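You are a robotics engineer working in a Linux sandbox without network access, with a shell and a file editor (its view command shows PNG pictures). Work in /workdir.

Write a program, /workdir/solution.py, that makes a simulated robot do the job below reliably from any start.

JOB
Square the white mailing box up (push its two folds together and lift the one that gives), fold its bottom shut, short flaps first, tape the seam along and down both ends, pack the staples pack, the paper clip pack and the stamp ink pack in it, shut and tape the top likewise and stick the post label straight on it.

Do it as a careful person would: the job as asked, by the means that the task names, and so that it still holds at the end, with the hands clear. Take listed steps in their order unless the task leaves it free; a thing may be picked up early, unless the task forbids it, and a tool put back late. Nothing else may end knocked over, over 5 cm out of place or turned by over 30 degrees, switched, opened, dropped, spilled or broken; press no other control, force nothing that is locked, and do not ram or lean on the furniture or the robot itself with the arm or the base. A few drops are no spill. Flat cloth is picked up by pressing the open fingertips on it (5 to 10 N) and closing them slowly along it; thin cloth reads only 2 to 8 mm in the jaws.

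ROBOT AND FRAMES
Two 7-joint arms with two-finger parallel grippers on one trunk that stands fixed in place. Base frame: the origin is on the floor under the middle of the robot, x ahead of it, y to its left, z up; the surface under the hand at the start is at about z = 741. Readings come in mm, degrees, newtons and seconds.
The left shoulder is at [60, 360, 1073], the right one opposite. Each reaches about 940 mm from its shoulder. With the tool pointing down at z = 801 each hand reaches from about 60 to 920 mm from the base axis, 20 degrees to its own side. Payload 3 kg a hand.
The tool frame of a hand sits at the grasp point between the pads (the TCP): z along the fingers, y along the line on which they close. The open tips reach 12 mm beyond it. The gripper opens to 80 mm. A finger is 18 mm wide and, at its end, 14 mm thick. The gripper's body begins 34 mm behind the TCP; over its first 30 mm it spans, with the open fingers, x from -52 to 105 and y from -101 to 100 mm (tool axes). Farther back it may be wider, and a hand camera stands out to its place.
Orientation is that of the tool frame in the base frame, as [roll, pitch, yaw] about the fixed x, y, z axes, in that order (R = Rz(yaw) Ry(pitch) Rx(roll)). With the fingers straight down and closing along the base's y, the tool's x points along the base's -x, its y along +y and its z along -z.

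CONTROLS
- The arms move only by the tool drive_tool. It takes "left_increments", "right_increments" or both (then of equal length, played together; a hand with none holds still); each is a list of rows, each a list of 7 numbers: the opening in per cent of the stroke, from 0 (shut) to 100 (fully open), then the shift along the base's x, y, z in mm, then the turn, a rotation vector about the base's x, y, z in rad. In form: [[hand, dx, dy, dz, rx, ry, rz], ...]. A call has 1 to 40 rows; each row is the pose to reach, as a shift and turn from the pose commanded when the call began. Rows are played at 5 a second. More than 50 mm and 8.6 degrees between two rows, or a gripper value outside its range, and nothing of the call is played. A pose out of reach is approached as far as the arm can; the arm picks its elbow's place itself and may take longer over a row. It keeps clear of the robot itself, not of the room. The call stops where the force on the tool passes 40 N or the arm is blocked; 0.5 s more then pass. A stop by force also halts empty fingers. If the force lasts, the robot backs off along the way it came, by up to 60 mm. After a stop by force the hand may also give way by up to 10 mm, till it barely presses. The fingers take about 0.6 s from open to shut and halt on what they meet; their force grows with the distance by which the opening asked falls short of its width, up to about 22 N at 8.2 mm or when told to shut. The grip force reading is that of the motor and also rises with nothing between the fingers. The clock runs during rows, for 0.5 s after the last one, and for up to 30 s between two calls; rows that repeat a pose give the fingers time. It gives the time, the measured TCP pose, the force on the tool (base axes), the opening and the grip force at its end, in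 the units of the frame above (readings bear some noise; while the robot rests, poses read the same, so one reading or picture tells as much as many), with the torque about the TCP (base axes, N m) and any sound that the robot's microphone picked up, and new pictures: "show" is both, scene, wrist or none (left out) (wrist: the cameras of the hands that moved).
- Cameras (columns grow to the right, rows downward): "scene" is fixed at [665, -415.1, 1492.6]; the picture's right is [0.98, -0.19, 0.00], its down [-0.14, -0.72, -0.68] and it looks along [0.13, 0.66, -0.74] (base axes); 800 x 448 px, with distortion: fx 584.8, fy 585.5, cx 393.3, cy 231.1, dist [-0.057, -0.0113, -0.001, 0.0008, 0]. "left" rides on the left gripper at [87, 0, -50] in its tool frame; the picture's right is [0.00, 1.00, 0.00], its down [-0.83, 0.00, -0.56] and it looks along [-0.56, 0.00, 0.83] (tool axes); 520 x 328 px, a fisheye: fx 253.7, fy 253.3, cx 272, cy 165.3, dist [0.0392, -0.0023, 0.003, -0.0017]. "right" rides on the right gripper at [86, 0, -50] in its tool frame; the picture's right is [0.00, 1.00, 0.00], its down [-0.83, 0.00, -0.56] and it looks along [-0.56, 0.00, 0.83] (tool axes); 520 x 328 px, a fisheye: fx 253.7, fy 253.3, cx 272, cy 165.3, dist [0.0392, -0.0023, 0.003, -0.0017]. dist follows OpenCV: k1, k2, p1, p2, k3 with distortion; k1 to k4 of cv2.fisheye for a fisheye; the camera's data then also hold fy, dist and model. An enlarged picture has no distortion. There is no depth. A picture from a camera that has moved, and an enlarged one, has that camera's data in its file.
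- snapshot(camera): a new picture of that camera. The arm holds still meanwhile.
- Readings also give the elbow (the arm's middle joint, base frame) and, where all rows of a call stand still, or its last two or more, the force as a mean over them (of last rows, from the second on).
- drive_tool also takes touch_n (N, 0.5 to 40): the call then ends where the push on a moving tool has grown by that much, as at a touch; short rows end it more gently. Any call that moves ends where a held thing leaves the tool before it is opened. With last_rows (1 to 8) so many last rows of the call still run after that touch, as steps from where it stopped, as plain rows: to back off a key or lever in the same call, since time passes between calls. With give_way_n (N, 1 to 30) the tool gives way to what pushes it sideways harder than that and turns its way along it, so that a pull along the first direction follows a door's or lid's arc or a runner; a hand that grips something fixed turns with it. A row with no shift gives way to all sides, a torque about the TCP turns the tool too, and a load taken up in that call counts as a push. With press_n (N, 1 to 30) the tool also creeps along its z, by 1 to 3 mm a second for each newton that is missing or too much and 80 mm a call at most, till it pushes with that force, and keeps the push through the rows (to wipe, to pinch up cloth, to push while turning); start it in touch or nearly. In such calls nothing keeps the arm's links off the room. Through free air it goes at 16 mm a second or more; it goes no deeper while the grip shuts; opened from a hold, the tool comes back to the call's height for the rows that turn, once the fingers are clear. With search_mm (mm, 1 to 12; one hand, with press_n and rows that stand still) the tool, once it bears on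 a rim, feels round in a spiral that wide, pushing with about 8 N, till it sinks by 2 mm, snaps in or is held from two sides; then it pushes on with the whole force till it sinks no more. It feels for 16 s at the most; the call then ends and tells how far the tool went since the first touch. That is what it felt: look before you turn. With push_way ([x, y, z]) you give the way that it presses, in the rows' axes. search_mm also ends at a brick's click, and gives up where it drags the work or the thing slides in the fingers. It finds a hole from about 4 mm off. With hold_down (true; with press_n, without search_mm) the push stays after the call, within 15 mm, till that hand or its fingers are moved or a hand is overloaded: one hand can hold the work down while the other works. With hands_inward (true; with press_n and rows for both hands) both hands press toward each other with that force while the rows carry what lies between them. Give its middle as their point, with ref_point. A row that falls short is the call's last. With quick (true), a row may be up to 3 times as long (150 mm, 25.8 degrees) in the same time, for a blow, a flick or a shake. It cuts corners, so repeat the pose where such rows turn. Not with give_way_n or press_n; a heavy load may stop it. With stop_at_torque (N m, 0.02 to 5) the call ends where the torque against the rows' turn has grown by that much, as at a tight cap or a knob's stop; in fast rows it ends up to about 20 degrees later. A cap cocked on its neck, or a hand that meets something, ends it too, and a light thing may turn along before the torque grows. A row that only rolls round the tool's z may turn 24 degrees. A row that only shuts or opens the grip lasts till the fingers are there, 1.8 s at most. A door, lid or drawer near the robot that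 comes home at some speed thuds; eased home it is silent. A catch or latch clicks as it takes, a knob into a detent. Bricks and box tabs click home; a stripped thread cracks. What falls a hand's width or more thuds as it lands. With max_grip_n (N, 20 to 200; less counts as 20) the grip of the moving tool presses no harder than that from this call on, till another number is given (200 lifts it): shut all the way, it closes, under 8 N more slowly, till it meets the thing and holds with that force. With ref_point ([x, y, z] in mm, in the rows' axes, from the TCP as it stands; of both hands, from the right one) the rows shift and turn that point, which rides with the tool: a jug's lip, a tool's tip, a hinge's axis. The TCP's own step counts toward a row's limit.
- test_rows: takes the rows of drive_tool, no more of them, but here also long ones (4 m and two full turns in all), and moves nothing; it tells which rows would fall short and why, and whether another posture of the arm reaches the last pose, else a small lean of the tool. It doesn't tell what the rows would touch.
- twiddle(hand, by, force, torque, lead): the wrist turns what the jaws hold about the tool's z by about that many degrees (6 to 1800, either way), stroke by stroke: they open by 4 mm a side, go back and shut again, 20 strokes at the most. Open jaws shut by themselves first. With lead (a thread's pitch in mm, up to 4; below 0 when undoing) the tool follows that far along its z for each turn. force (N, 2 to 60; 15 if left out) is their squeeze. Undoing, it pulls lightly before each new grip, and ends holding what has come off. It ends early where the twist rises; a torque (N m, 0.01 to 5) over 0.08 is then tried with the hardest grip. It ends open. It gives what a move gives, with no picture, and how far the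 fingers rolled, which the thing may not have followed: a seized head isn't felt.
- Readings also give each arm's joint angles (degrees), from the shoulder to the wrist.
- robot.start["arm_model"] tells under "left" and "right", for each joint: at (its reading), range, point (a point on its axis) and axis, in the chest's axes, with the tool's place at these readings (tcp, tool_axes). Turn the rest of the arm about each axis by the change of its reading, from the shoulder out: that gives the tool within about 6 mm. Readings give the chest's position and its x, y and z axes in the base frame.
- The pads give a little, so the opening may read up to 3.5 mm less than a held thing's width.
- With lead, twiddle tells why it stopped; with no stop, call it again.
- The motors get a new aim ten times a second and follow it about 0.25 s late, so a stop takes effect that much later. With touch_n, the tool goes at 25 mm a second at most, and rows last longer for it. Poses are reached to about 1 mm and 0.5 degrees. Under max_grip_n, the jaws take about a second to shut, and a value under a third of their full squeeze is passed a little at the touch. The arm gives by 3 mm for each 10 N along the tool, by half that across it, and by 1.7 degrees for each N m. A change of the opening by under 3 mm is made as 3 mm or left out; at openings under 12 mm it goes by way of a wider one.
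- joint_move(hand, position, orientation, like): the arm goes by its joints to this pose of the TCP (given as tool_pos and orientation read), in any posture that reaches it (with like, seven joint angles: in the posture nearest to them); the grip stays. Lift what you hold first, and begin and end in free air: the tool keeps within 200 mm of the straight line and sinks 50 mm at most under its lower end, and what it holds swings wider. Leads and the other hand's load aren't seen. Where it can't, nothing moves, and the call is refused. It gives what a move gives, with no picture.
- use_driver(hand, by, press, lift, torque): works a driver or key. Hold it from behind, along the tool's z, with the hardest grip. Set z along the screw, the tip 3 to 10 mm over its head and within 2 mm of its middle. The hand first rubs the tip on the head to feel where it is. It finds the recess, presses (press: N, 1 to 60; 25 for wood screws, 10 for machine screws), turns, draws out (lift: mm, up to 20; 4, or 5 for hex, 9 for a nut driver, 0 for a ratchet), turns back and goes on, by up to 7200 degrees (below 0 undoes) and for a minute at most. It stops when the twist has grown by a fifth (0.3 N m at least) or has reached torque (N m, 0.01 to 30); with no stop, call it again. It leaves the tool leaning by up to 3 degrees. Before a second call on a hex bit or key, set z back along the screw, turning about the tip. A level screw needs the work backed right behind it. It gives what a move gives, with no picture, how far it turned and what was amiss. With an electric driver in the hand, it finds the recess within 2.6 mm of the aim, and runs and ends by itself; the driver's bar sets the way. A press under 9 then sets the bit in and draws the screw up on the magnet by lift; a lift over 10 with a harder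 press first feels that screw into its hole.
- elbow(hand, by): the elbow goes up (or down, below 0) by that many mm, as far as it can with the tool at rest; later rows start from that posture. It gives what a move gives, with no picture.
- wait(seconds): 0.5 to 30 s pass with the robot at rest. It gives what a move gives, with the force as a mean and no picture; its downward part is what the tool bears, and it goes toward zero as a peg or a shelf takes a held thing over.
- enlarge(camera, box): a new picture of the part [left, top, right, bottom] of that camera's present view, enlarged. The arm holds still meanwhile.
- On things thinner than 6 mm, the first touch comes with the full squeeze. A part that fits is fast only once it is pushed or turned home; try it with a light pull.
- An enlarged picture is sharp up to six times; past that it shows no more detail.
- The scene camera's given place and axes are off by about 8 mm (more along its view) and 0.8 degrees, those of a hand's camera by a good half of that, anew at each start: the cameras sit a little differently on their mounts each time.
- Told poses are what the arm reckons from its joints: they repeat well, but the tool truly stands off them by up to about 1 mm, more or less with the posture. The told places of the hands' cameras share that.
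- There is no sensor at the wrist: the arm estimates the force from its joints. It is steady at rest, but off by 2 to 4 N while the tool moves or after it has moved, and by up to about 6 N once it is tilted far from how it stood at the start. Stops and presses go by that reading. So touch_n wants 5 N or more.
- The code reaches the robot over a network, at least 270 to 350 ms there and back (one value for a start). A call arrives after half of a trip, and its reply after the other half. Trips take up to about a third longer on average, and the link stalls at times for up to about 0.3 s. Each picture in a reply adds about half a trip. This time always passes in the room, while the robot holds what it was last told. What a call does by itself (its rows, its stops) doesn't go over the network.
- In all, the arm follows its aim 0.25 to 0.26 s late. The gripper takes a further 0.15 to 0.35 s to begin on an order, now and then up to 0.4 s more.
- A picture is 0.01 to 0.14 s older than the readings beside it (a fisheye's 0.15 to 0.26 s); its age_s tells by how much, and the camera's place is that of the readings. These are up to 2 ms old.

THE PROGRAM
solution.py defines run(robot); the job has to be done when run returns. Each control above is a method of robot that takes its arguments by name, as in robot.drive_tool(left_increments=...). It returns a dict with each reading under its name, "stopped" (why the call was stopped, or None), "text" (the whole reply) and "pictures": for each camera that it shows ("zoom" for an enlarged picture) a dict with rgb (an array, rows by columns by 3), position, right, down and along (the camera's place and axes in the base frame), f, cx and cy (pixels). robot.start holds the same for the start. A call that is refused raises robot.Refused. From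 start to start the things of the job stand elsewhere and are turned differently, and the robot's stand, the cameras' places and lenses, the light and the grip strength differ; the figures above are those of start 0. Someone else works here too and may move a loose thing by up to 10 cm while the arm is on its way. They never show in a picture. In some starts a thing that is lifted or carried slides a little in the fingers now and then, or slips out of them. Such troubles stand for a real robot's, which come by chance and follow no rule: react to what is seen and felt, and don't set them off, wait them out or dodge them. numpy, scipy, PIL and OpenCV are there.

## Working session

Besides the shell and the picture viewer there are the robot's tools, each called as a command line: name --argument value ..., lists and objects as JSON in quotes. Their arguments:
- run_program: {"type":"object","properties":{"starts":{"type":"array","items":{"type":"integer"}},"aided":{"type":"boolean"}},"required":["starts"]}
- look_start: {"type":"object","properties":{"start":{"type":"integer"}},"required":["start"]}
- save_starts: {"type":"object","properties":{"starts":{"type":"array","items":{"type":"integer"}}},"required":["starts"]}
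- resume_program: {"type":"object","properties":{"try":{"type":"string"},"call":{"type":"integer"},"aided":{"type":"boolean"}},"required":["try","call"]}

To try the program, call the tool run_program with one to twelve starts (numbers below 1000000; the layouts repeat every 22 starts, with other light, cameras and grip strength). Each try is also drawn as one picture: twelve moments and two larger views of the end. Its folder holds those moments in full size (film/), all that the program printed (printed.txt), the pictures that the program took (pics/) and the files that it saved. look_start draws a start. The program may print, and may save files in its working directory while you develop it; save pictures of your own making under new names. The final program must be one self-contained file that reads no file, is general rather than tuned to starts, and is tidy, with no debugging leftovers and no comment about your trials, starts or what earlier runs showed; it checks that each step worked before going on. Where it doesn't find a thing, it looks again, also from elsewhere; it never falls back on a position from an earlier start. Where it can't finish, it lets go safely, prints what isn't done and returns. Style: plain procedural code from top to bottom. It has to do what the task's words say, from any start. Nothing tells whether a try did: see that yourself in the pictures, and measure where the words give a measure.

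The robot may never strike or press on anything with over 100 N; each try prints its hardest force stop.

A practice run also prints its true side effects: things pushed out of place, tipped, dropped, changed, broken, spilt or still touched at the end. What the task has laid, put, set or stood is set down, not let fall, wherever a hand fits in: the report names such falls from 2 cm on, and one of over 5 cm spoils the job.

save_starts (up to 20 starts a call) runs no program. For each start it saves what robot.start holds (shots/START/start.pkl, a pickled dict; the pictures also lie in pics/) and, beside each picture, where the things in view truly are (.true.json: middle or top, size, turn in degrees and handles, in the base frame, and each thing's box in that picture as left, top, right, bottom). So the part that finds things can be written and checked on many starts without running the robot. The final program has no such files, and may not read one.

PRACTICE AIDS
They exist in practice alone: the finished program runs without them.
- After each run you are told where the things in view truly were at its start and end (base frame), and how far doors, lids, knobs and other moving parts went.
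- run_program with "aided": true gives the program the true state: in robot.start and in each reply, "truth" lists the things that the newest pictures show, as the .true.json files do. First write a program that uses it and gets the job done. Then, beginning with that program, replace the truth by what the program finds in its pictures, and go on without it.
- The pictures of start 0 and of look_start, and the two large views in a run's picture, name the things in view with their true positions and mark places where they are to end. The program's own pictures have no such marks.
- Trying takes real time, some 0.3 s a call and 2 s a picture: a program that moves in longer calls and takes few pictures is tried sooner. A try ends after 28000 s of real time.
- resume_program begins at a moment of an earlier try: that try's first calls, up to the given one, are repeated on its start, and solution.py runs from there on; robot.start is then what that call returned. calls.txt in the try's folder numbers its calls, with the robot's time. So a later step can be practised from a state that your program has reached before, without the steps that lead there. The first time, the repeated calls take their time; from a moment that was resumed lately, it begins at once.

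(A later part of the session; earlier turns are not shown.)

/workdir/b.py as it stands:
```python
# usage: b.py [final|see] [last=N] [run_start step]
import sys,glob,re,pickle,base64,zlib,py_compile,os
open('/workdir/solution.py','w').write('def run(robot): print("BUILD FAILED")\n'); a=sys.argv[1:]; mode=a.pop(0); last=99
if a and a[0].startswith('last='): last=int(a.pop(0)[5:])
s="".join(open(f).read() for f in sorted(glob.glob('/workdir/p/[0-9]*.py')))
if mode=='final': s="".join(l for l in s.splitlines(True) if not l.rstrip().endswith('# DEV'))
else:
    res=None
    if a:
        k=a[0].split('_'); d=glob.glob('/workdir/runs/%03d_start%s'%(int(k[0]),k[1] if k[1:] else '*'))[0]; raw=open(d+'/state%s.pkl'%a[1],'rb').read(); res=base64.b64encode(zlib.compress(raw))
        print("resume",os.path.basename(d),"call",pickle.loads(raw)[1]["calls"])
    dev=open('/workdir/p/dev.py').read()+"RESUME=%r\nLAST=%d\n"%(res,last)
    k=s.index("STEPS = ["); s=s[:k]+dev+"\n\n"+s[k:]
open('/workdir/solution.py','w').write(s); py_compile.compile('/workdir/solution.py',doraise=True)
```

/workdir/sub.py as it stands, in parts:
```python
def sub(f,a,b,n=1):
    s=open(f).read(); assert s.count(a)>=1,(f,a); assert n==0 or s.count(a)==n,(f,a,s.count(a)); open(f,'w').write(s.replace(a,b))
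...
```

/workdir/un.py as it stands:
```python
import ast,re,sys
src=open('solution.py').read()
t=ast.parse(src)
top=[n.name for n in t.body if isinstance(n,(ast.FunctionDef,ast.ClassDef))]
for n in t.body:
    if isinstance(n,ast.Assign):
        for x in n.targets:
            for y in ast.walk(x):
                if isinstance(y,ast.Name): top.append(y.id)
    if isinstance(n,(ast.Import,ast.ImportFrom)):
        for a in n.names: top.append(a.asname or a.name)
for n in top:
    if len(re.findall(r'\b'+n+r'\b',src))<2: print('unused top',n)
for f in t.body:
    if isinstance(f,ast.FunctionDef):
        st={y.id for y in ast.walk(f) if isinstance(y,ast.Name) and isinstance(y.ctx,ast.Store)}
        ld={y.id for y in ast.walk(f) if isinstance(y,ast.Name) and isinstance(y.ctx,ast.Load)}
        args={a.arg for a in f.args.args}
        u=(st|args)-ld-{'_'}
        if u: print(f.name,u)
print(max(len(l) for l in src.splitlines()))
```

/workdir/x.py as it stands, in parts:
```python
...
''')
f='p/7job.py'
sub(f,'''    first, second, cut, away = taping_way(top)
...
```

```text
truly, at the end (base frame, mm): white mailing box middle [635.0, -45.0, 801.0], turned 0.0 degrees; post label middle [636.0, -77.0, 854.0], turned -90.0 degrees; red tape gun middle [509.0, -527.0, 778.0], turned -101.0 degrees; white mailing box front top flap middle [635.0, -83.0, 852.0], turned to 90.4 degrees (shut 90.0, open 0.0); white mailing box left top flap middle [564.0, -121.0, 846.0], turned to 93.5 degrees (shut 90.0, open 0.0); white mailing box back top flap middle [640.0, -160.0, 852.0], turned to 90.3 degrees (shut 90.0, open 0.0); white mailing box left wall middle [526.0, -123.0, 801.0], turned to 88.2 degrees (shut 90.0, open 0.0); white mailing box back wall middle [640.0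, -199.0, 801.0], turned to 91.8 degrees (shut 90.0, open 0.0); label feeder middle [728.0, -500.0, 786.0], turned -121.0 degrees
truly, parts that move: white mailing box back bottom flap turns from 90 (shut) to 0 (open) degrees: 0 at the start, 0 to 90.5 on the way, 90 at the end; white mailing box back wall turns from 90 (shut) to 0 (open) degrees: 178 at the start, 45 to 178 on the way, 91.8 at the end; white mailing box front bottom flap turns from 90 (shut) to 0 (open) degrees: 0 at the start, 0 to 90.4 on the way, 90.2 at the end; white mailing box left bottom flap turns from 90 (shut) to 0 (open) degrees: 0 at the start, 0 to 152.3 on the way, 89.8 at the end; white mailing box back top flap turns from 90 (shut) to 0 (open) degrees: 0 at the start, -117 to 90.5 on the way, 90.3 at the end; white mailing box left wall turns from 90 (shut) to 0 (open) degrees: 2 at the start, 2 to 135 on the way, 88.2 at the end; white mailing box front top flap turns from 90 (shut) to 0 (open) degrees: 0 at the start, -105.2 to 90.5 on the way, 90.4 at the end; white mailing box left top flap turns from 90 (shut) to 0 (open) degrees: 0 at the start, 0 to 154.4 on the way, 93.5 at the end
end: step 20 calls 705 clock 1498 real 1411

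start 178: the program ran to its end; ended at 1444 s after 696 calls; force stops 0; side effects: none; picture: runs/106_start178/film.png
truly, at the start (base frame, mm): white mailing box middle [684.0, 70.0, 739.0], turned -72.0 degrees; staples pack middle [717.0, 377.0, 763.0], turned -78.0 degrees; white mailing box inside top [642.0, 56.0, 816.0], turned -72.0 degrees; paper clip pack middle [806.0, 388.0, 761.0], turned -88.0 degrees; stamp ink pack middle [774.0, 288.0, 764.0], turned 6.0 degrees; post label middle [836.0, -293.0, 813.0], turned -89.0 degrees; white mailing box back bottom flap middle [645.0, -100.0, 749.0], turned to 0.0 degrees (shut 90.0, open 0.0); white mailing box right bottom flap middle [659.0, -132.0, 742.0], turned to -0.0 degrees (shut 90.0, open 0.0); white mailing box back wall middle [730.0, -73.0, 749.0], turned to 178.0 degrees (shut 90.0, open 0.0); white mailing box right wall middle [740.0, -107.0, 742.0], turned to 2.0 degrees (shut 90.0, open 0.0); white mailing box back top flap middle [814.0, -47.0, 749.0], turned to 0.0 degrees (shut 90.0, open 0.0); white mailing box right top flap middle [821.0, -81.0, 742.0], turned to -0.0 degrees (shut 90.0, open 0.0); white mailing box front bottom flap middle [600.0, 43.0, 739.0], turned to 0.0 degrees (shut 90.0, open 0.0); label feeder middle [869.0, -292.0, 775.0], turned -89.0 degrees; red tape gun middle [707.0, -365.0, 767.0], turned -85.0 degrees; white mailing box left bottom flap middle [593.0, 77.0, 746.0], turned to 0.0 degrees (shut 90.0, open 0.0)
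truly, at the end (base frame, mm): white mailing box middle [643.0, -45.0, 790.0], turned 174.0 degrees; post label middle [652.0, 74.0, 843.0], turned -96.0 degrees; red tape gun middle [707.0, -364.0, 767.0], turned -85.0 degrees; white mailing box right top flap middle [575.0, 41.0, 835.0], turned to 92.5 degrees (shut 90.0, open 0.0); white mailing box front top flap middle [647.0, -7.0, 841.0], turned to 90.3 degrees (shut 90.0, open 0.0); white mailing box back top flap middle [649.0, 70.0, 841.0], turned to 90.3 degrees (shut 90.0, open 0.0); white mailing box back wall middle [654.0, 108.0, 790.0], turned to 92.5 degrees (shut 90.0, open 0.0); white mailing box right wall middle [537.0, 44.0, 790.0], turned to 87.5 degrees (shut 90.0, open 0.0); order board middle [767.0, 343.0, 742.0], turned -82.0 degrees
truly, parts that move: white mailing box back bottom flap turns from 90 (shut) to 0 (open) degrees: 0 at the start, 0 to 90.4 on the way, 90 at the end; white mailing box right bottom flap turns from 90 (shut) to 0 (open) degrees: -0 at the start, -0.1 to 152.5 on the way, 89.7 at the end; white mailing box back wall turns from 90 (shut) to 0 (open) degrees: 178 at the start, 45 to 178 on the way, 92.5 at the end; white mailing box right wall turns from 90 (shut) to 0 (open) degrees: 2 at the start, 2 to 135 on the way, 87.5 at the end; white mailing box back top flap turns from 90 (shut) to 0 (open) degrees: 0 at the start, -107 to 90.4 on the way, 90.3 at the end; white mailing box right top flap turns from 90 (shut) to 0 (open) degrees: -0 at the start, -0 to 152.7 on the way, 92.5 at the end; white mailing box front bottom flap turns from 90 (shut) to 0 (open) degrees: 0 at the start, 0 to 90.4 on the way, 90 at the end; white mailing box left bottom flap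 turns from 90 (shut) to 0 (open) degrees: 0 at the start, 0 to 153.9 on the way, 90.3 at the end
end: step 20 calls 692 clock 1435 real 1358

start 179: the program ran to its end; ended at 1599 s after 725 calls; force stops 0; side effects: none; picture: runs/106_start179/film.png
truly, at the start (base frame, mm): white mailing box middle [691.0, -114.0, 736.0], turned -101.0 degrees; staples pack middle [813.0, 150.0, 760.0], turned -97.0 degrees; white mailing box inside top [648.0, -105.0, 813.0], turned -101.0 degrees; paper clip pack middle [902.0, 132.0, 757.0], turned -107.0 degrees; stamp ink pack middle [839.0, 48.0, 760.0], turned -13.0 degrees; post label middle [753.0, -463.0, 809.0], turned -72.0 degrees; white mailing box back bottom flap middle [575.0, -243.0, 745.0], turned to 0.0 degrees (shut 90.0, open 0.0); white mailing box back wall middle [662.0, -261.0, 745.0], turned to 178.0 degrees (shut 90.0, open 0.0); red tape gun middle [560.0, -536.0, 763.0], turned -86.0 degrees; label feeder middle [785.0, -453.0, 772.0], turned -72.0 degrees; white mailing box back top flap middle [749.0, -279.0, 745.0], turned to 0.0 degrees (shut 90.0, open 0.0); order board middle [850.0, 102.0, 738.0], turned -101.0 degrees; white mailing box left bottom flap middle [615.0, -63.0, 743.0], turned to 0.0 degrees (shut 90.0, open 0.0); white mailing box left wall middle [698.0, -80.0, 743.0], turned to 2.0 degrees (shut 90.0, open 0.0); white mailing box front bottom flap middle [604.0, -97.0, 736.0], turned to 0.0 degrees (shut 90.0, open 0.0); white mailing box left top flap middle [782.0, -96.0, 743.0], turned to 0.0 degrees (shut 90.0, open 0.0)
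truly, at the end (base frame, mm): white mailing box middle [638.0, -199.0, 787.0], turned 170.0 degrees; post label middle [650.0, -81.0, 839.0], turned -100.0 degrees; red tape gun middle [562.0, -536.0, 763.0], turned -86.0 degrees; white mailing box back top flap middle [651.0, -85.0, 837.0], turned to 90.3 degrees (shut 90.0, open 0.0); white mailing box back wall middle [657.0, -47.0, 787.0], turned to 92.5 degrees (shut 90.0, open 0.0); white mailing box front top flap middle [644.0, -162.0, 837.0], turned to 90.3 degrees (shut 90.0, open 0.0); white mailing box right top flap middle [575.0, -109.0, 831.0], turned to 93.2 degrees (shut 90.0, open 0.0); white mailing box right wall middle [537.0, -104.0, 787.0], turned to 87.5 degrees (shut 90.0, open 0.0)
truly, parts that move: white mailing box back bottom flap turns from 90 (shut) to 0 (open) degrees: 0 at the start, 0 to 90.4 on the way, 90 at the end; white mailing box back wall turns from 90 (shut) to 0 (open) degrees: 178 at the start, 45 to 178 on the way, 92.5 at the end; white mailing box back top flap turns from 90 (shut) to 0 (open) degrees: 0 at the start, -106.4 to 90.4 on the way, 90.3 at the end; white mailing box left bottom flap turns from 90 (shut) to 0 (open) degrees: 0 at the start, 0 to 153.3 on the way, 90.1 at the end; white mailing box left wall turns from 90 (shut) to 0 (open) degrees: 2 at the start, 2 to 135 on the way, 87.5 at the end; white mailing box front bottom flap turns from 90 (shut) to 0 (open) degrees: 0 at the start, 0 to 90.4 on the way, 90 at the end; white mailing box left top flap turns from 90 (shut) to 0 (open) degrees: 0 at the start, -0.2 to 153.7 on the way, 93.2 at the end; white mailing box front top flap turns from 90 (shut) to 0 (open) degrees: 0 at the start,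 -106.4 to 90.4 on the way, 90.3 at the end
Could not tape the top: the tape gun has slipped out of the jaws.
  call 563
refused [-114.6   53.4  102.9  167.2  -63.2   86.9   44.5]
refused [-112.2   65.7  143.5  168.6  -54.2  114.1   24.5]
end: step 20 calls 721 clock 1590 real 1522

start 180: the program ran to its end; ended at 1423 s after 681 calls; force stops 0; side effects: none; picture: runs/106_start180/film.png
truly, at the start (base frame, mm): staples pack middle [799.0, 300.0, 772.0], turned -86.0 degrees; white mailing box inside top [698.0, 20.0, 825.0], turned -90.0 degrees; paper clip pack middle [889.0, 299.0, 769.0], turned -96.0 degrees; stamp ink pack middle [844.0, 204.0, 772.0], turned -2.0 degrees; post label middle [826.0, -346.0, 821.0], turned -90.0 degrees; white mailing box back bottom flap middle [652.0, -129.0, 757.0], turned to 0.0 degrees (shut 90.0, open 0.0); white mailing box back wall middle [741.0, -130.0, 757.0], turned to 178.0 degrees (shut 90.0, open 0.0); red tape gun middle [664.0, -434.0, 775.0], turned -90.0 degrees; white mailing box back top flap middle [830.0, -131.0, 757.0], turned to 0.0 degrees (shut 90.0, open 0.0); white mailing box front bottom flap middle [653.0, 21.0, 748.0], turned to 0.0 degrees (shut 90.0, open 0.0); label feeder middle [859.0, -346.0, 784.0], turned -90.0 degrees; white mailing box left bottom flap middle [657.0, 56.0, 754.0], turned to 0.0 degrees (shut 90.0, open 0.0); white mailing box left wall middle [742.0, 55.0, 754.0], turned to 2.0 degrees (shut 90.0, open 0.0); white mailing box front top flap middle [831.0, 19.0, 748.0], turned to 0.0 degrees (shut 90.0, open 0.0); white mailing box left top flap middle [827.0, 55.0, 754.0], turned to 0.0 degrees (shut 90.0, open 0.0)
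truly, at the end (base frame, mm): white mailing box middle [655.0, -78.0, 799.0], turned 172.0 degrees; post label middle [666.0, 41.0, 851.0], turned -98.0 degrees; red tape gun middle [665.0, -435.0, 775.0], turned -91.0 degrees; white mailing box right top flap middle [589.0, 10.0, 843.0], turned to 93.5 degrees (shut 90.0, open 0.0); white mailing box front top flap middle [660.0, -40.0, 849.0], turned to 90.3 degrees (shut 90.0, open 0.0); white mailing box back top flap middle [664.0, 37.0, 849.0], turned to 90.4 degrees (shut 90.0, open 0.0); white mailing box back wall middle [669.0, 75.0, 799.0], turned to 92.5 degrees (shut 90.0, open 0.0); white mailing box right wall middle [551.0, 14.0, 799.0], turned to 87.5 degrees (shut 90.0, open 0.0)
truly, parts that move: white mailing box back bottom flap turns from 90 (shut) to 0 (open) degrees: 0 at the start, -0.1 to 90.4 on the way, 90 at the end; white mailing box back wall turns from 90 (shut) to 0 (open) degrees: 178 at the start, 45 to 178 on the way, 92.5 at the end; white mailing box back top flap turns from 90 (shut) to 0 (open) degrees: 0 at the start, -106.9 to 90.4 on the way, 90.4 at the end; white mailing box front bottom flap turns from 90 (shut) to 0 (open) degrees: 0 at the start, 0 to 90.4 on the way, 90 at the end; white mailing box left bottom flap turns from 90 (shut) to 0 (open) degrees: 0 at the start, 0 to 152.4 on the way, 89.7 at the end; white mailing box left wall turns from 90 (shut) to 0 (open) degrees: 2 at the start, 2 to 135 on the way, 87.5 at the end; white mailing box front top flap turns from 90 (shut) to 0 (open) degrees: 0 at the start, -114.2 to 90.4 on the way, 90.3 at the end; white mailing box left top flap turns from 90 (shut) to 0 (open) degrees: 0 at the start, 0 to 151.2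 on the way, 91.6 at the end
end: step 20 calls 676 clock 1411 real 1349

start 181: the program ran to its end; ended at 1436 s after 693 calls; force stops 0; side effects: none; picture: runs/106_start181/film.png
truly, at the start (base frame, mm): staples pack middle [778.0, 336.0, 774.0], turned -88.0 degrees; white mailing box inside top [669.0, 33.0, 827.0], turned -112.0 degrees; paper clip pack middle [868.0, 332.0, 771.0], turned -98.0 degrees; stamp ink pack middle [819.0, 239.0, 774.0], turned -4.0 degrees; post label middle [825.0, -387.0, 823.0], turned -71.0 degrees; white mailing box back bottom flap middle [573.0, -90.0, 759.0], turned to 0.0 degrees (shut 90.0, open 0.0); white mailing box right bottom flap middle [563.0, -124.0, 753.0], turned to -0.0 degrees (shut 90.0, open 0.0); white mailing box back wall middle [655.0, -123.0, 759.0], turned to 178.0 degrees (shut 90.0, open 0.0); white mailing box right wall middle [642.0, -155.0, 753.0], turned to 2.0 degrees (shut 90.0, open 0.0); white mailing box front bottom flap middle [628.0, 49.0, 750.0], turned to 0.0 degrees (shut 90.0, open 0.0); white mailing box right top flap middle [721.0, -187.0, 753.0], turned to -0.0 degrees (shut 90.0, open 0.0); white mailing box back top flap middle [738.0, -155.0, 759.0], turned to 0.0 degrees (shut 90.0, open 0.0); white mailing box left bottom flap middle [645.0, 81.0, 757.0], turned to 0.0 degrees (shut 90.0, open 0.0); white mailing box left wall middle [724.0, 49.0, 757.0], turned to 2.0 degrees (shut 90.0, open 0.0); white mailing box front top flap middle [793.0, -16.0, 750.0], turned to 0.0 degrees (shut 90.0, open 0.0); white mailing box left top flap middle [803.0, 18.0, 757.0], turned to 0.0 degrees (shut 90.0, open 0.0)
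truly, at the end (base frame, mm): white mailing box middle [662.0, -76.0, 801.0], turned 171.0 degrees; post label middle [675.0, 41.0, 853.0], turned -99.0 degrees; red tape gun middle [668.0, -441.0, 777.0], turned -102.0 degrees; white mailing box right top flap middle [598.0, 13.0, 845.0], turned to 93.4 degrees (shut 90.0, open 0.0); white mailing box front top flap middle [668.0, -38.0, 851.0], turned to 90.3 degrees (shut 90.0, open 0.0); white mailing box back top flap middle [673.0, 39.0, 851.0], turned to 90.3 degrees (shut 90.0, open 0.0); white mailing box back wall middle [679.0, 77.0, 801.0], turned to 92.5 degrees (shut 90.0, open 0.0); white mailing box right wall middle [560.0, 17.0, 801.0], turned to 87.5 degrees (shut 90.0, open 0.0)
truly, parts that move: white mailing box back bottom flap turns from 90 (shut) to 0 (open) degrees: 0 at the start, -0.2 to 90.4 on the way, 90 at the end; white mailing box right bottom flap turns from 90 (shut) to 0 (open) degrees: -0 at the start, -0.1 to 153 on the way, 89.9 at the end; white mailing box back wall turns from 90 (shut) to 0 (open) degrees: 178 at the start, 45 to 178 on the way, 92.5 at the end; white mailing box right wall turns from 90 (shut) to 0 (open) degrees: 2 at the start, 2 to 135 on the way, 87.5 at the end; white mailing box front bottom flap turns from 90 (shut) to 0 (open) degrees: 0 at the start, 0 to 90.4 on the way, 90 at the end; white mailing box right top flap turns from 90 (shut) to 0 (open) degrees: -0 at the start, -0 to 154.2 on the way, 93.4 at the end; white mailing box back top flap turns from 90 (shut) to 0 (open) degrees: 0 at the start, -105.9 to 90.4 on the way, 90.3 at the end; white mailing box left bottom flap turns from 90 (shut) to 0 (open) degrees: 0 at the start,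 0 to 153.4 on the way, 89.9 at the end
end: step 20 calls 688 clock 1426 real 1410

start 182: the program ran to its end; ended at 1501 s after 701 calls; force stops 0; side effects: none; picture: runs/106_start182/film.png
truly, at the start (base frame, mm): staples pack middle [782.0, 246.0, 767.0], turned -89.0 degrees; white mailing box inside top [679.0, -63.0, 820.0], turned -112.0 degrees; paper clip pack middle [872.0, 241.0, 764.0], turned -99.0 degrees; stamp ink pack middle [823.0, 149.0, 767.0], turned -5.0 degrees; post label middle [810.0, -361.0, 816.0], turned -94.0 degrees; white mailing box right bottom flap middle [572.0, -218.0, 745.0], turned to -0.0 degrees (shut 90.0, open 0.0); white mailing box back bottom flap middle [581.0, -184.0, 752.0], turned to 0.0 degrees (shut 90.0, open 0.0); white mailing box right wall middle [650.0, -251.0, 745.0], turned to 2.0 degrees (shut 90.0, open 0.0); white mailing box back wall middle [664.0, -218.0, 752.0], turned to 178.0 degrees (shut 90.0, open 0.0); red tape gun middle [589.0, -455.0, 770.0], turned -92.0 degrees; white mailing box right top flap middle [729.0, -283.0, 745.0], turned to -0.0 degrees (shut 90.0, open 0.0); white mailing box front bottom flap middle [639.0, -46.0, 744.0], turned to 0.0 degrees (shut 90.0, open 0.0); white mailing box back top flap middle [746.0, -252.0, 752.0], turned to 0.0 degrees (shut 90.0, open 0.0); white mailing box left bottom flap middle [656.0, -15.0, 750.0], turned to 0.0 degrees (shut 90.0, open 0.0); order board middle [825.0, 204.0, 745.0], turned -93.0 degrees
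truly, at the end (base frame, mm): white mailing box middle [643.0, -106.0, 794.0], turned 168.0 degrees; post label middle [662.0, 11.0, 846.0], turned -102.0 degrees; red tape gun middle [590.0, -452.0, 770.0], turned -88.0 degrees; white mailing box right top flap middle [583.0, -14.0, 838.0], turned to 93.6 degrees (shut 90.0, open 0.0); white mailing box front top flap middle [650.0, -69.0, 844.0], turned to 90.3 degrees (shut 90.0, open 0.0); white mailing box back top flap middle [660.0, 8.0, 844.0], turned to 90.4 degrees (shut 90.0, open 0.0); white mailing box back wall middle [667.0, 45.0, 794.0], turned to 92.5 degrees (shut 90.0, open 0.0); white mailing box right wall middle [546.0, -8.0, 794.0], turned to 87.5 degrees (shut 90.0, open 0.0)
truly, parts that move: white mailing box right bottom flap turns from 90 (shut) to 0 (open) degrees: -0 at the start, -0.1 to 153.6 on the way, 90.2 at the end; white mailing box back bottom flap turns from 90 (shut) to 0 (open) degrees: 0 at the start, 0 to 90.4 on the way, 90 at the end; white mailing box right wall turns from 90 (shut) to 0 (open) degrees: 2 at the start, 2 to 135 on the way, 87.5 at the end; white mailing box back wall turns from 90 (shut) to 0 (open) degrees: 178 at the start, 45 to 178 on the way, 92.5 at the end; white mailing box right top flap turns from 90 (shut) to 0 (open) degrees: -0 at the start, -0 to 154.4 on the way, 93.6 at the end; white mailing box front bottom flap turns from 90 (shut) to 0 (open) degrees: 0 at the start, 0 to 90.4 on the way, 90 at the end; white mailing box back top flap turns from 90 (shut) to 0 (open) degrees: 0 at the start, -106.4 to 90.4 on the way, 90.4 at the end; white mailing box left bottom flap turns from 90 (shut) to 0 (open) degrees: 0 at the start,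 0 to 153.1 on the way, 89.9 at the end
end: step 20 calls 696 clock 1490 real 1386
```

```bash
cd /workdir; python3 b.py final && python3 un.py; wc -l solution.py; grep -n -i "print(\|open(\|pickle\|truth\|# DEV\|import " solution.py; grep -n "#" solution.py | cut -c1-170; sed -n '/^def search_fallen/,/^def seen_hold/p' solution.py | head -70
```

```text
unused top run
note {'hold'}
pieces {'row'}
park {'z'}
pack_hold {'end', 'z', 'breadth'}
stowing_way {'breadth', 'lean'}
middle_of {'half'}
outline {'T'}
marked {'half'}
fit {'b'}
likely_places {'i'}
settle {'colour'}
still_there {'form'}
seen_hold {'colour'}
approach {'attempt'}
survey {'attempt'}
best_place {'finer'}
lift_fold {'attempt'}
plan_drag {'colour'}
find_pack {'breadth', 'attempt'}
146
2002 solution.py
6:from contextlib import suppress
7:from itertools import product
9:import numpy as np
10:import cv2
11:from scipy.spatial.transform import Rotation
12:from scipy.spatial.distance import cdist
1989:            print("Could not %s: %s." % (words, trouble))
2000:            print("Not done:", "; ".join(step[0] for step in STEPS[i:]))
17:TABLE_HEIGHT = 741                                # about; it is felt before the work begins
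18:TIP = (9, 0, 12)                                  # the fingertips' edge on the camera's side
19:HALF_L, HALF_W, HALF_H, FLAP = 110, 75.5, 50.5, 75    # the box: inside length and width, long flaps' hinges, flaps
20:LABEL_SIDE = 42                                   # from the seam to the label's middle
21:STANDING, UPRIGHT = 176.5, 102.5                  # the height of the rim: the box on its open flaps, on its shut bottom
23:STOWAGE = {                                       # in the box: the gripped end's place and foot, from it to the jaws, the hand's lean
25:COLOURS = {                                       # against white card, in logs: brightness, red to green, green to blue
30:ENOUGH = 0.42                                     # the share of its edges by which a thing is known
31:S = {}                                            # all that is known of the robot and the room
616:GUN_HOLD = tool((-175, 33, 0), -Z, -X)            # the gun's frame: at the roller, x from the handle, y toward the roll
617:ROLL = (-103.6, 59.6, 0)                          # the middle of its roll
1053:    if name == "tape gun":                        # its roll looks the same however it is turned
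1420:    except Trouble:  # the fold may jerk at the jaws as it comes upright
1883:    with suppress(Trouble):                       # the label may jerk at the jaws as they shut
def search_fallen(name, pics):
    """The best fit of a thing that has fallen: on any of its sides, on the table or on something else, and maybe askew."""
    def refined(guess):
        def pose(x):
            return spot @ frame((x[0], x[1], x[3]), Rotation.from_rotvec((x[4], x[5], x[2]), degrees=True).as_matrix()) @ inv(spot) @ guess

        def model(x):
            return [(pose(x) @ T, half) for T, half in own], S["mount"]

        spot = frame(at(guess, rim.mean(0)))
        x, match = fit(model, np.zeros(6), (12, 12, 8, 10, 7, 7), pics, hiding(name), (24, 24, 12, 12, 5, 4, 2.5, 2), 3.5)
        return match * min(1, true_colours(looks(name), pose(x), pics) / 0.65), pose(x)

    def edges_met(F):
        blocks = [(F @ T, half) for T, half in own]
        return np.sum(matches(outline(blocks, 6), blocks, pics, hiding(name), 4) - 0.3)

    own = [b for b, colour in looks(name)]
    rim = marked(outline(own, 8), own)[0]
    fits = [refined(S["at"][name])]
    if name in PACKS:
        sides, steps, turns = product((Z, Y, X), (4, 40)), range(-210, 211, 14), range(0, 180, 20)
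    else:
        sides = product((Z, -Z, (.35, -.94, 0), (.11, .99, 0), (-.77, -.64, 0), (-.43, -.9, 0)), (0, 30))
        steps, turns = range(-280, 281, 20), range(0, 360, 12)
    for up, height in sides:
        rest = inv(tool(rim.mean(0), up, X + 0.01 * Y))
        ground = frame((*middle_of(name)[:2], S["at"]["table"][2, 3] + height - at(rest, rim)[:, 2].min()))
        parts = [((rest @ T, half), colour) for (T, half), colour in looks(name)]
        fits += [refined(F @ rest) for F in likely_places(parts, around(ground, steps, steps, turns), pics, 2)]
    if name == "tape gun":                        # its roll looks the same however it is turned
        F = max(fits, key=lambda found: found[0])[1]
        fits += map(refined, sorted((turned(F, F[:3, 2], a, at(F, ROLL)) for a in range(20, 341, 5)), key=edges_met)[-3:])
    return max(fits, key=lambda found: found[0])


def locate(name, pics, places=None, enough=ENOUGH):
    """Take note of where the pictures show a thing, if they do."""
    match, F, form = search(name, pics, places)
    if match > enough:
        S["form"] = form
        put(name, F)
    return match > enough


def still_there(name, hands):
    """Whether a thing is where it was; the place of a small one is made more exact."""
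    pics = pictures([*hands] + ["scene"] * (name == "box"))
    match, F, form = search(name, pics)
    there = match > 0.8 * ENOUGH and close(F, S["at"][name], *((8, 4) if name == "box" else (12, 8)))
    if there and name != "box":
        put(name, F)
    return there


def seen_hold(hand, camera):
```

```bash
cd /workdir && sed -n '/^def route/,$p' p/2kin.py; for s in 170 176 179; do grep -h "fallen\|tip \|swing\|drag" runs/106_start$s/log.txt | cut -c1-150; done
```

```text
def route(hand, goal, seed=0):
    """Joint angles to pass on a clear way to the goal."""
    low, high = np.array(S["model"][hand]["range"]).T
    here = joints(hand)
    rng = np.random.default_rng(seed)
    t = np.linspace(0, 1, 14)[:, None]
    ends = clearance(hand, [here, goal], solids()).min()

    def worth(vias):
        stops = np.concatenate([np.tile(here, (len(vias), 1, 1)), vias, np.tile(goal, (len(vias), 1, 1))], 1)
        Q = (stops[:, :-1, None] + t * np.diff(stops, axis=1)[:, :, None]).reshape(-1, 7)
        free = clearance(hand, Q, solids()).reshape(len(vias), -1)
        path = chain(hand, Q)[0][:, :3, 3].reshape(len(vias), -1, 3)
        length = np.linalg.norm(np.diff(stops, axis=1), axis=2).sum(1) + np.linalg.norm(np.diff(path, axis=1), axis=2).sum(1) / 2
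        return -np.mean(np.maximum(50 - free, 0)**2, 1) - 30 * np.maximum(25 - free.min(1), 0) - 0.3 * length, free.min(1)

    def raised(q):
        T, out = chain(hand, q)[0][0], Y if hand == "left" else -Y
        steps = (0 * Z, 80 * Z, 180 * Z, 280 * Z, 150 * (Z - X), 100 * Z + 150 * out)
        return [solve(hand, shifted(T, d), q, 10)[0][0] for d in steps]

    vias = here + np.array([[1 / 3], [2 / 3]]) * (goal - here)
    if not seed and worth(vias[None])[1][0] > min(35, ends - 1):
        return [goal]
    tries = np.clip([vias] + [[a, b] for b in raised(goal) for a in raised(here)], low + 5, high - 5)
    for spread in (16, 8, 0):
        score, free = worth(tries)
        best = np.argmax(score + seed * rng.normal(0, 30, len(score)))
        vias = tries[best]
        tries = np.clip(vias + rng.normal(0, spread, (40, 2, 7)) * np.linspace(0, 1, 40)[:, None, None], low + 5, high - 5)
    log("route", hand, "free %.0f ends %.0f" % (free[best], ends), loud=free[best] < 8)  # DEV
    check(free[best] >= min(10, ends - 2), "no clear way for the %s arm" % hand)
    return [*vias, goal]


def park(hand):
    """Bring a hand out of the way; the tape gun stays hanging, over its place."""
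    if holds(hand, "tape gun"):
        return travel(hand, [S["at"]["tape gun"] @ raising_way()[-1] @ GUN_HOLD])
    table = S["at"]["table"]
    x, y, z = at(inv(table), rot(Z, heading(S["at"].get("box", frame(X))[:3, 3])) @ (470, 350 * SIDE[hand], 0))
    travel(hand, [tool(at(table, (x, min(y, -170), 320)), -Z, -X)])


def travel(hand, way, other_idle=False, keep_off=()):
    """Bring the hand through free air to the first pose of a way, in a posture that suits the rest of it."""
    goal, room = posture(hand, way, keep_off)
    if other_idle and clearance(hand, goal, [])[0] < 15:
        park(HANDS[hand == "left"])
        goal, room = posture(hand, way, keep_off)
    log("travel", hand, goal, "room %.0f" % room, loud=room < 8)  # DEV
    check(room >= -3 and clearance(hand, goal, [])[0] >= -12, "the %s arm cannot reach its work" % hand)
    for seed in range(4):
        with suppress(S["robot"].Refused):
            for stop in route(hand, goal, seed):
                here = joints(hand)
                far = np.max(np.abs(stop - here) / ([50] * 6 + [75 if hand in S["held"] else 150]))
                for q in np.linspace(here, stop, int(far) + 2)[1:] if far > 0.06 else []:
                    T = chain(hand, q)[0][0]
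                    angles = Rotation.from_matrix(T[:3, :3]).as_euler("xyz", degrees=True)
                    reply = S["robot"].joint_move(hand=hand, position=T[:3, 3].tolist(), orientation=angles.tolist(), like=q.tolist())
                    S["aim"][hand] = T
                    check(not note(reply)["stopped"], "the %s arm met something unseen" % hand)
            return go(hand, way[0])
        print("refused", q)  # DEV
    raise Trouble("no clear way for the %s arm" % hand)
247 !!   fallen tape gun rec 32 0.80 at [ 697.6 -211.4  764.7] true [698.0, -212.0, 765.0] up [ 0.1  0.  10. ] yaw -63
250 !!   fallen tape gun rec 33 0.79 at [ 697.8 -211.5  764.3] true [698.0, -212.0, 765.0] up [ 0.1  0.1 10. ] yaw -63
248 !!   fallen tape gun rec 32 0.78 at [ 753.2 -185.6  764.2] true [753.0, -185.0, 765.0] up [ 0.1  0.  10. ] yaw -78
251 !!   fallen tape gun rec 33 0.77 at [ 753.1 -185.7  764.5] true [753.0, -185.0, 765.0] up [ 0.1  0.  10. ] yaw -78
612 !!   fallen tape gun rec 76 0.77 at [ 713.5 -152.8  764. ] true [713.0, -152.0, 765.0] up [ 0.1  0.1 10. ] yaw -72
615 !!   fallen tape gun rec 77 0.76 at [ 713.3 -152.7  764.7] true [713.0, -152.0, 765.0] up [ 0.1  0.  10. ] yaw -72
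580 !!   fallen tape gun rec 70 0.64 at [ 478.8 -373.   762.8] true [478.0, -374.0, 763.0] up [ 0.2 -0.  10. ] yaw -102
583 !!   fallen tape gun rec 71 0.67 at [ 478.7 -373.1  762.8] true [478.0, -374.0, 763.0] up [ 0.2 -0.  10. ] yaw -102
```

```bash
cd /workdir && python3 - <<'E'
import ast,glob
n=0
for f in sorted(glob.glob('p/[0-9]*.py')):
    s=open(f).read(); L=s.split('\n'); ed=[]
    for fn in ast.parse(s).body:
        if isinstance(fn,ast.FunctionDef):
            N=[x for x in ast.walk(fn) if isinstance(x,ast.Name)]
            used={x.id for x in N if not isinstance(x.ctx,ast.Store)}|{x.target.id for x in ast.walk(fn) if isinstance(x,ast.AugAssign) and isinstance(x.target,ast.Name)}
            assert '_' not in used
            ed+=[(x.lineno-1,x.col_offset,x.end_col_offset) for x in N if x.id not in used and x.id!='_']
    for l,a,b in sorted(ed,reverse=True):
        L[l]=L[l][:a]+'_'+L[l][b:]; n+=1
    for l in sorted({e[0] for e in ed}): print(f[2:],L[l].strip()[:130])
    open(f,'w').write('\n'.join(L))
print(n)
from sub import sub
sub('p/7job.py',"    except Trouble:  # the fold may","    except Trouble:                               # the fold may")
E
python3 b.py final && python3 un.py && cp solution.py final_107.py && cp -r p p_107 && md5sum solution.py
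```

```text
1base.py for hand, (name, _) in list(S["held"].items()):
2kin.py x, y, _ = at(inv(table), rot(Z, heading(S["at"].get("box", frame(X))[:3, 3])) @ (470, 350 * SIDE[hand], 0))
3ways.py (_, _, inset, lean), (length, _, height) = STOWAGE[name], S["size"][name]
3ways.py (end, z, inset, _), (length, _, height) = STOWAGE[name], S["size"][name]
4shape.py return at(S["at"][name], np.mean([T[:3, 3] for T, _ in shape(name)], 0))
5look.py for i, (_, half) in enumerate(blocks):
5look.py T = np.array([T for T, _ in blocks])[marks[:, 0].astype(int)]
5look.py pixels = np.array([project(pic, P[shown], mounts[pic["name"]]) for (P, d), (_, mounts) in zip(points, models)])
5look.py for _ in range(count):
6find.py own = [b for b, _ in looks(name)]
6find.py return [(measured(hand) @ inv(slid(x)) @ T, half) for (T, half), _ in looks(name)], S["mount"]
7job.py for _ in range(4):
7job.py for _ in range(3):
7job.py for _ in range(3):
7job.py for _ in range(2):
7job.py F, own, plans = S["at"]["tape gun"], [b for b, _ in looks("tape gun")], []
7job.py for _ in range(3):
7job.py thickness, _, height = S["size"][name]
21
unused top run
pieces {'row'}
still_there {'form'}
146
b74f9dd6b437136f096e83108b3dd206  solution.py
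```

run_program --starts '[183,184,185,186,187,188,189,190,191,192,193,195]'

```text
start 183: the program ran to its end; ended at 1731 s after 796 calls; force stops 0; side effects: none; picture: runs/107_start183/film.png
truly, at the start (base frame, mm): white mailing box middle [693.0, -157.0, 744.0], turned -110.0 degrees; staples pack middle [829.0, 139.0, 768.0], turned -101.0 degrees; white mailing box inside top [651.0, -142.0, 821.0], turned -110.0 degrees; paper clip pack middle [916.0, 116.0, 765.0], turned -111.0 degrees; stamp ink pack middle [849.0, 36.0, 768.0], turned -17.0 degrees; post label middle [707.0, -487.0, 817.0], turned -133.0 degrees; white mailing box back bottom flap middle [557.0, -267.0, 753.0], turned to 0.0 degrees (shut 90.0, open 0.0); white mailing box right bottom flap middle [549.0, -301.0, 747.0], turned to -0.0 degrees (shut 90.0, open 0.0); white mailing box back wall middle [641.0, -298.0, 753.0], turned to 178.0 degrees (shut 90.0, open 0.0); white mailing box right wall middle [628.0, -331.0, 747.0], turned to 2.0 degrees (shut 90.0, open 0.0); order board middle [862.0, 89.0, 746.0], turned -105.0 degrees; white mailing box back top flap middle [724.0, -329.0, 753.0], turned to 0.0 degrees (shut 90.0, open 0.0); white mailing box right top flap middle [708.0, -360.0, 747.0], turned to -0.0 degrees (shut 90.0, open 0.0); white mailing box left bottom flap middle [626.0, -95.0, 751.0], turned to 0.0 degrees (shut 90.0, open 0.0); white mailing box front bottom flap middle [610.0, -126.0, 744.0], turned to 0.0 degrees (shut 90.0, open 0.0); white mailing box left wall middle [705.0, -124.0, 751.0], turned to 2.0 degrees (shut 90.0, open 0.0)
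truly, at the end (base frame, mm): white mailing box middle [652.0, -198.0, 795.0], turned -179.0 degrees; post label middle [641.0, -408.0, 743.0], turned -168.0 degrees; red tape gun middle [519.0, -573.0, 771.0], turned -109.0 degrees; white mailing box back top flap middle [644.0, -82.0, 845.0], turned to 90.3 degrees (shut 90.0, open 0.0); white mailing box back wall middle [644.0, -44.0, 795.0], turned to 92.5 degrees (shut 90.0, open 0.0); white mailing box right top flap middle [574.0, -121.0, 840.0], turned to 92.6 degrees (shut 90.0, open 0.0); white mailing box front top flap middle [652.0, -160.0, 845.0], turned to 90.3 degrees (shut 90.0, open 0.0); white mailing box right wall middle [536.0, -123.0, 795.0], turned to 87.5 degrees (shut 90.0, open 0.0); label feeder middle [731.0, -510.0, 780.0], turned -133.0 degrees
truly, parts that move: white mailing box back bottom flap turns from 90 (shut) to 0 (open) degrees: 0 at the start, 0 to 90.4 on the way, 90.1 at the end; white mailing box right bottom flap turns from 90 (shut) to 0 (open) degrees: -0 at the start, -0.1 to 153.7 on the way, 90.3 at the end; white mailing box back wall turns from 90 (shut) to 0 (open) degrees: 178 at the start, 45 to 178 on the way, 92.5 at the end; white mailing box right wall turns from 90 (shut) to 0 (open) degrees: 2 at the start, 2 to 135 on the way, 87.5 at the end; white mailing box back top flap turns from 90 (shut) to 0 (open) degrees: 0 at the start, -105.5 to 90.4 on the way, 90.3 at the end; white mailing box right top flap turns from 90 (shut) to 0 (open) degrees: -0 at the start, -0 to 152.7 on the way, 92.6 at the end; white mailing box left bottom flap turns from 90 (shut) to 0 (open) degrees: 0 at the start, 0 to 152.4 on the way, 89.7 at the end; white mailing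 box front bottom flap turns from 90 (shut) to 0 (open) degrees: 0 at the start, 0 to 90.4 on the way, 90 at the end
Could not stick the label on: the label is still on its feeder.
Could not press the label down: the label's print is not seen on the box.
Could not press the label down: the label's print is not seen on the box.
Could not press the label down: the label's print is not seen on the box.
Could not press the label down: the label's print is not seen on the box.
Could not press the label down: the label's print is not seen on the box.
Not done: press the label down

start 184: the program ran to its end; ended at 1450 s after 676 calls; force stops 0; side effects: none; picture: runs/107_start184/film.png
truly, at the start (base frame, mm): staples pack middle [727.0, 486.0, 757.0], turned -68.0 degrees; white mailing box inside top [668.0, 180.0, 810.0], turned -93.0 degrees; paper clip pack middle [812.0, 514.0, 754.0], turned -78.0 degrees; stamp ink pack middle [799.0, 410.0, 757.0], turned 16.0 degrees; post label middle [924.0, -170.0, 806.0], turned -89.0 degrees; white mailing box right wall middle [704.0, -7.0, 736.0], turned to 2.0 degrees (shut 90.0, open 0.0); white mailing box back wall middle [705.0, 28.0, 742.0], turned to 178.0 degrees (shut 90.0, open 0.0); white mailing box right bottom flap middle [619.0, -3.0, 736.0], turned to -0.0 degrees (shut 90.0, open 0.0); white mailing box back bottom flap middle [617.0, 32.0, 742.0], turned to 0.0 degrees (shut 90.0, open 0.0); white mailing box right top flap middle [789.0, -11.0, 736.0], turned to -0.0 degrees (shut 90.0, open 0.0); white mailing box back top flap middle [794.0, 24.0, 742.0], turned to 0.0 degrees (shut 90.0, open 0.0); white mailing box left bottom flap middle [630.0, 217.0, 739.0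], turned to 0.0 degrees (shut 90.0, open 0.0); white mailing box front bottom flap middle [624.0, 182.0, 733.0], turned to 0.0 degrees (shut 90.0, open 0.0); white mailing box left wall middle [714.0, 213.0, 739.0], turned to 2.0 degrees (shut 90.0, open 0.0); red tape gun middle [767.0, -269.0, 760.0], turned -65.0 degrees; order board middle [782.0, 462.0, 735.0], turned -72.0 degrees
truly, at the end (base frame, mm): white mailing box middle [665.0, 141.0, 784.0], turned -6.0 degrees; post label middle [664.0, 107.0, 836.0], turned -96.0 degrees; red tape gun middle [765.0, -269.0, 760.0], turned -65.0 degrees; white mailing box left top flap middle [587.0, 73.0, 828.0], turned to 93.4 degrees (shut 90.0, open 0.0); white mailing box back wall middle [656.0, -13.0, 784.0], turned to 92.5 degrees (shut 90.0, open 0.0); white mailing box back top flap middle [660.0, 25.0, 834.0], turned to 90.3 degrees (shut 90.0, open 0.0); white mailing box front top flap middle [661.0, 103.0, 834.0], turned to 90.4 degrees (shut 90.0, open 0.0); white mailing box left wall middle [549.0, 75.0, 784.0], turned to 87.5 degrees (shut 90.0, open 0.0)
truly, parts that move: white mailing box right wall turns from 90 (shut) to 0 (open) degrees: 2 at the start, 2 to 135 on the way, 87.5 at the end; white mailing box back wall turns from 90 (shut) to 0 (open) degrees: 178 at the start, 45 to 178 on the way, 92.5 at the end; white mailing box right bottom flap turns from 90 (shut) to 0 (open) degrees: -0 at the start, -0.2 to 153.8 on the way, 90.2 at the end; white mailing box back bottom flap turns from 90 (shut) to 0 (open) degrees: 0 at the start, 0 to 90.4 on the way, 90 at the end; white mailing box right top flap turns from 90 (shut) to 0 (open) degrees: -0 at the start, -0 to 153.8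 on the way, 93.3 at the end; white mailing box back top flap turns from 90 (shut) to 0 (open) degrees: 0 at the start, -106.6 to 90.4 on the way, 90.3 at the end; white mailing box left bottom flap turns from 90 (shut) to 0 (open) degrees: 0 at the start, 0 to 152.5 on the way, 89.7 at the end; white mailing box front bottom flap turns from 90 (shut) to 0 (open) degrees: 0 at the start, 0 to 90.4 on the way, 90 at the end

start 185: the program ran to its end; ended at 1473 s after 680 calls; force stops 0; side effects: none; picture: runs/107_start185/film.png
truly, at the start (base frame, mm): white mailing box middle [712.0, 3.0, 737.0], turned -101.0 degrees; staples pack middle [779.0, 320.0, 760.0], turned -85.0 degrees; white mailing box inside top [669.0, 11.0, 813.0], turned -101.0 degrees; paper clip pack middle [869.0, 321.0, 758.0], turned -95.0 degrees; stamp ink pack middle [826.0, 226.0, 761.0], turned -1.0 degrees; post label middle [850.0, -333.0, 810.0], turned -92.0 degrees; white mailing box back bottom flap middle [597.0, -127.0, 746.0], turned to 0.0 degrees (shut 90.0, open 0.0); white mailing box back wall middle [684.0, -144.0, 746.0], turned to 178.0 degrees (shut 90.0, open 0.0); red tape gun middle [636.0, -424.0, 764.0], turned -84.0 degrees; white mailing box back top flap middle [771.0, -161.0, 746.0], turned to 0.0 degrees (shut 90.0, open 0.0); white mailing box left bottom flap middle [636.0, 54.0, 743.0], turned to 0.0 degrees (shut 90.0, open 0.0); white mailing box front bottom flap middle [625.0, 20.0, 737.0], turned to 0.0 degrees (shut 90.0, open 0.0); order board middle [825.0, 281.0, 739.0], turned -89.0 degrees; white mailing box left wall middle [719.0, 37.0, 743.0], turned to 2.0 degrees (shut 90.0, open 0.0); white mailing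 box front top flap middle [800.0, -14.0, 737.0], turned to 0.0 degrees (shut 90.0, open 0.0); label feeder middle [883.0, -334.0, 772.0], turned -92.0 degrees
truly, at the end (base frame, mm): white mailing box middle [648.0, -46.0, 787.0], turned 174.0 degrees; post label middle [657.0, 72.0, 840.0], turned -96.0 degrees; red tape gun middle [636.0, -422.0, 764.0], turned -84.0 degrees; white mailing box right top flap middle [581.0, 40.0, 832.0], turned to 93.3 degrees (shut 90.0, open 0.0); white mailing box front top flap middle [653.0, -8.0, 838.0], turned to 90.3 degrees (shut 90.0, open 0.0); white mailing box back top flap middle [655.0, 69.0, 838.0], turned to 90.4 degrees (shut 90.0, open 0.0); white mailing box back wall middle [659.0, 107.0, 787.0], turned to 92.5 degrees (shut 90.0, open 0.0); white mailing box right wall middle [543.0, 43.0, 787.0], turned to 87.5 degrees (shut 90.0, open 0.0)
truly, parts that move: white mailing box back bottom flap turns from 90 (shut) to 0 (open) degrees: 0 at the start, 0 to 90.4 on the way, 90 at the end; white mailing box back wall turns from 90 (shut) to 0 (open) degrees: 178 at the start, 45 to 178 on the way, 92.5 at the end; white mailing box back top flap turns from 90 (shut) to 0 (open) degrees: 0 at the start, -107 to 90.4 on the way, 90.4 at the end; white mailing box left bottom flap turns from 90 (shut) to 0 (open) degrees: 0 at the start, 0 to 153 on the way, 89.9 at the end; white mailing box front bottom flap turns from 90 (shut) to 0 (open) degrees: 0 at the start, 0 to 90.4 on the way, 90 at the end; white mailing box left wall turns from 90 (shut) to 0 (open) degrees: 2 at the start, 2 to 135 on the way, 87.5 at the end; white mailing box front top flap turns from 90 (shut) to 0 (open) degrees: 0 at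 the start, -113.9 to 90.4 on the way, 90.3 at the end; white mailing box left top flap turns from 90 (shut) to 0 (open) degrees: 0 at the start, -1 to 152.7 on the way, 92.6 at the end

start 186: the program ran to its end; ended at 1484 s after 699 calls; force stops 0; side effects: none; picture: runs/107_start186/film.png
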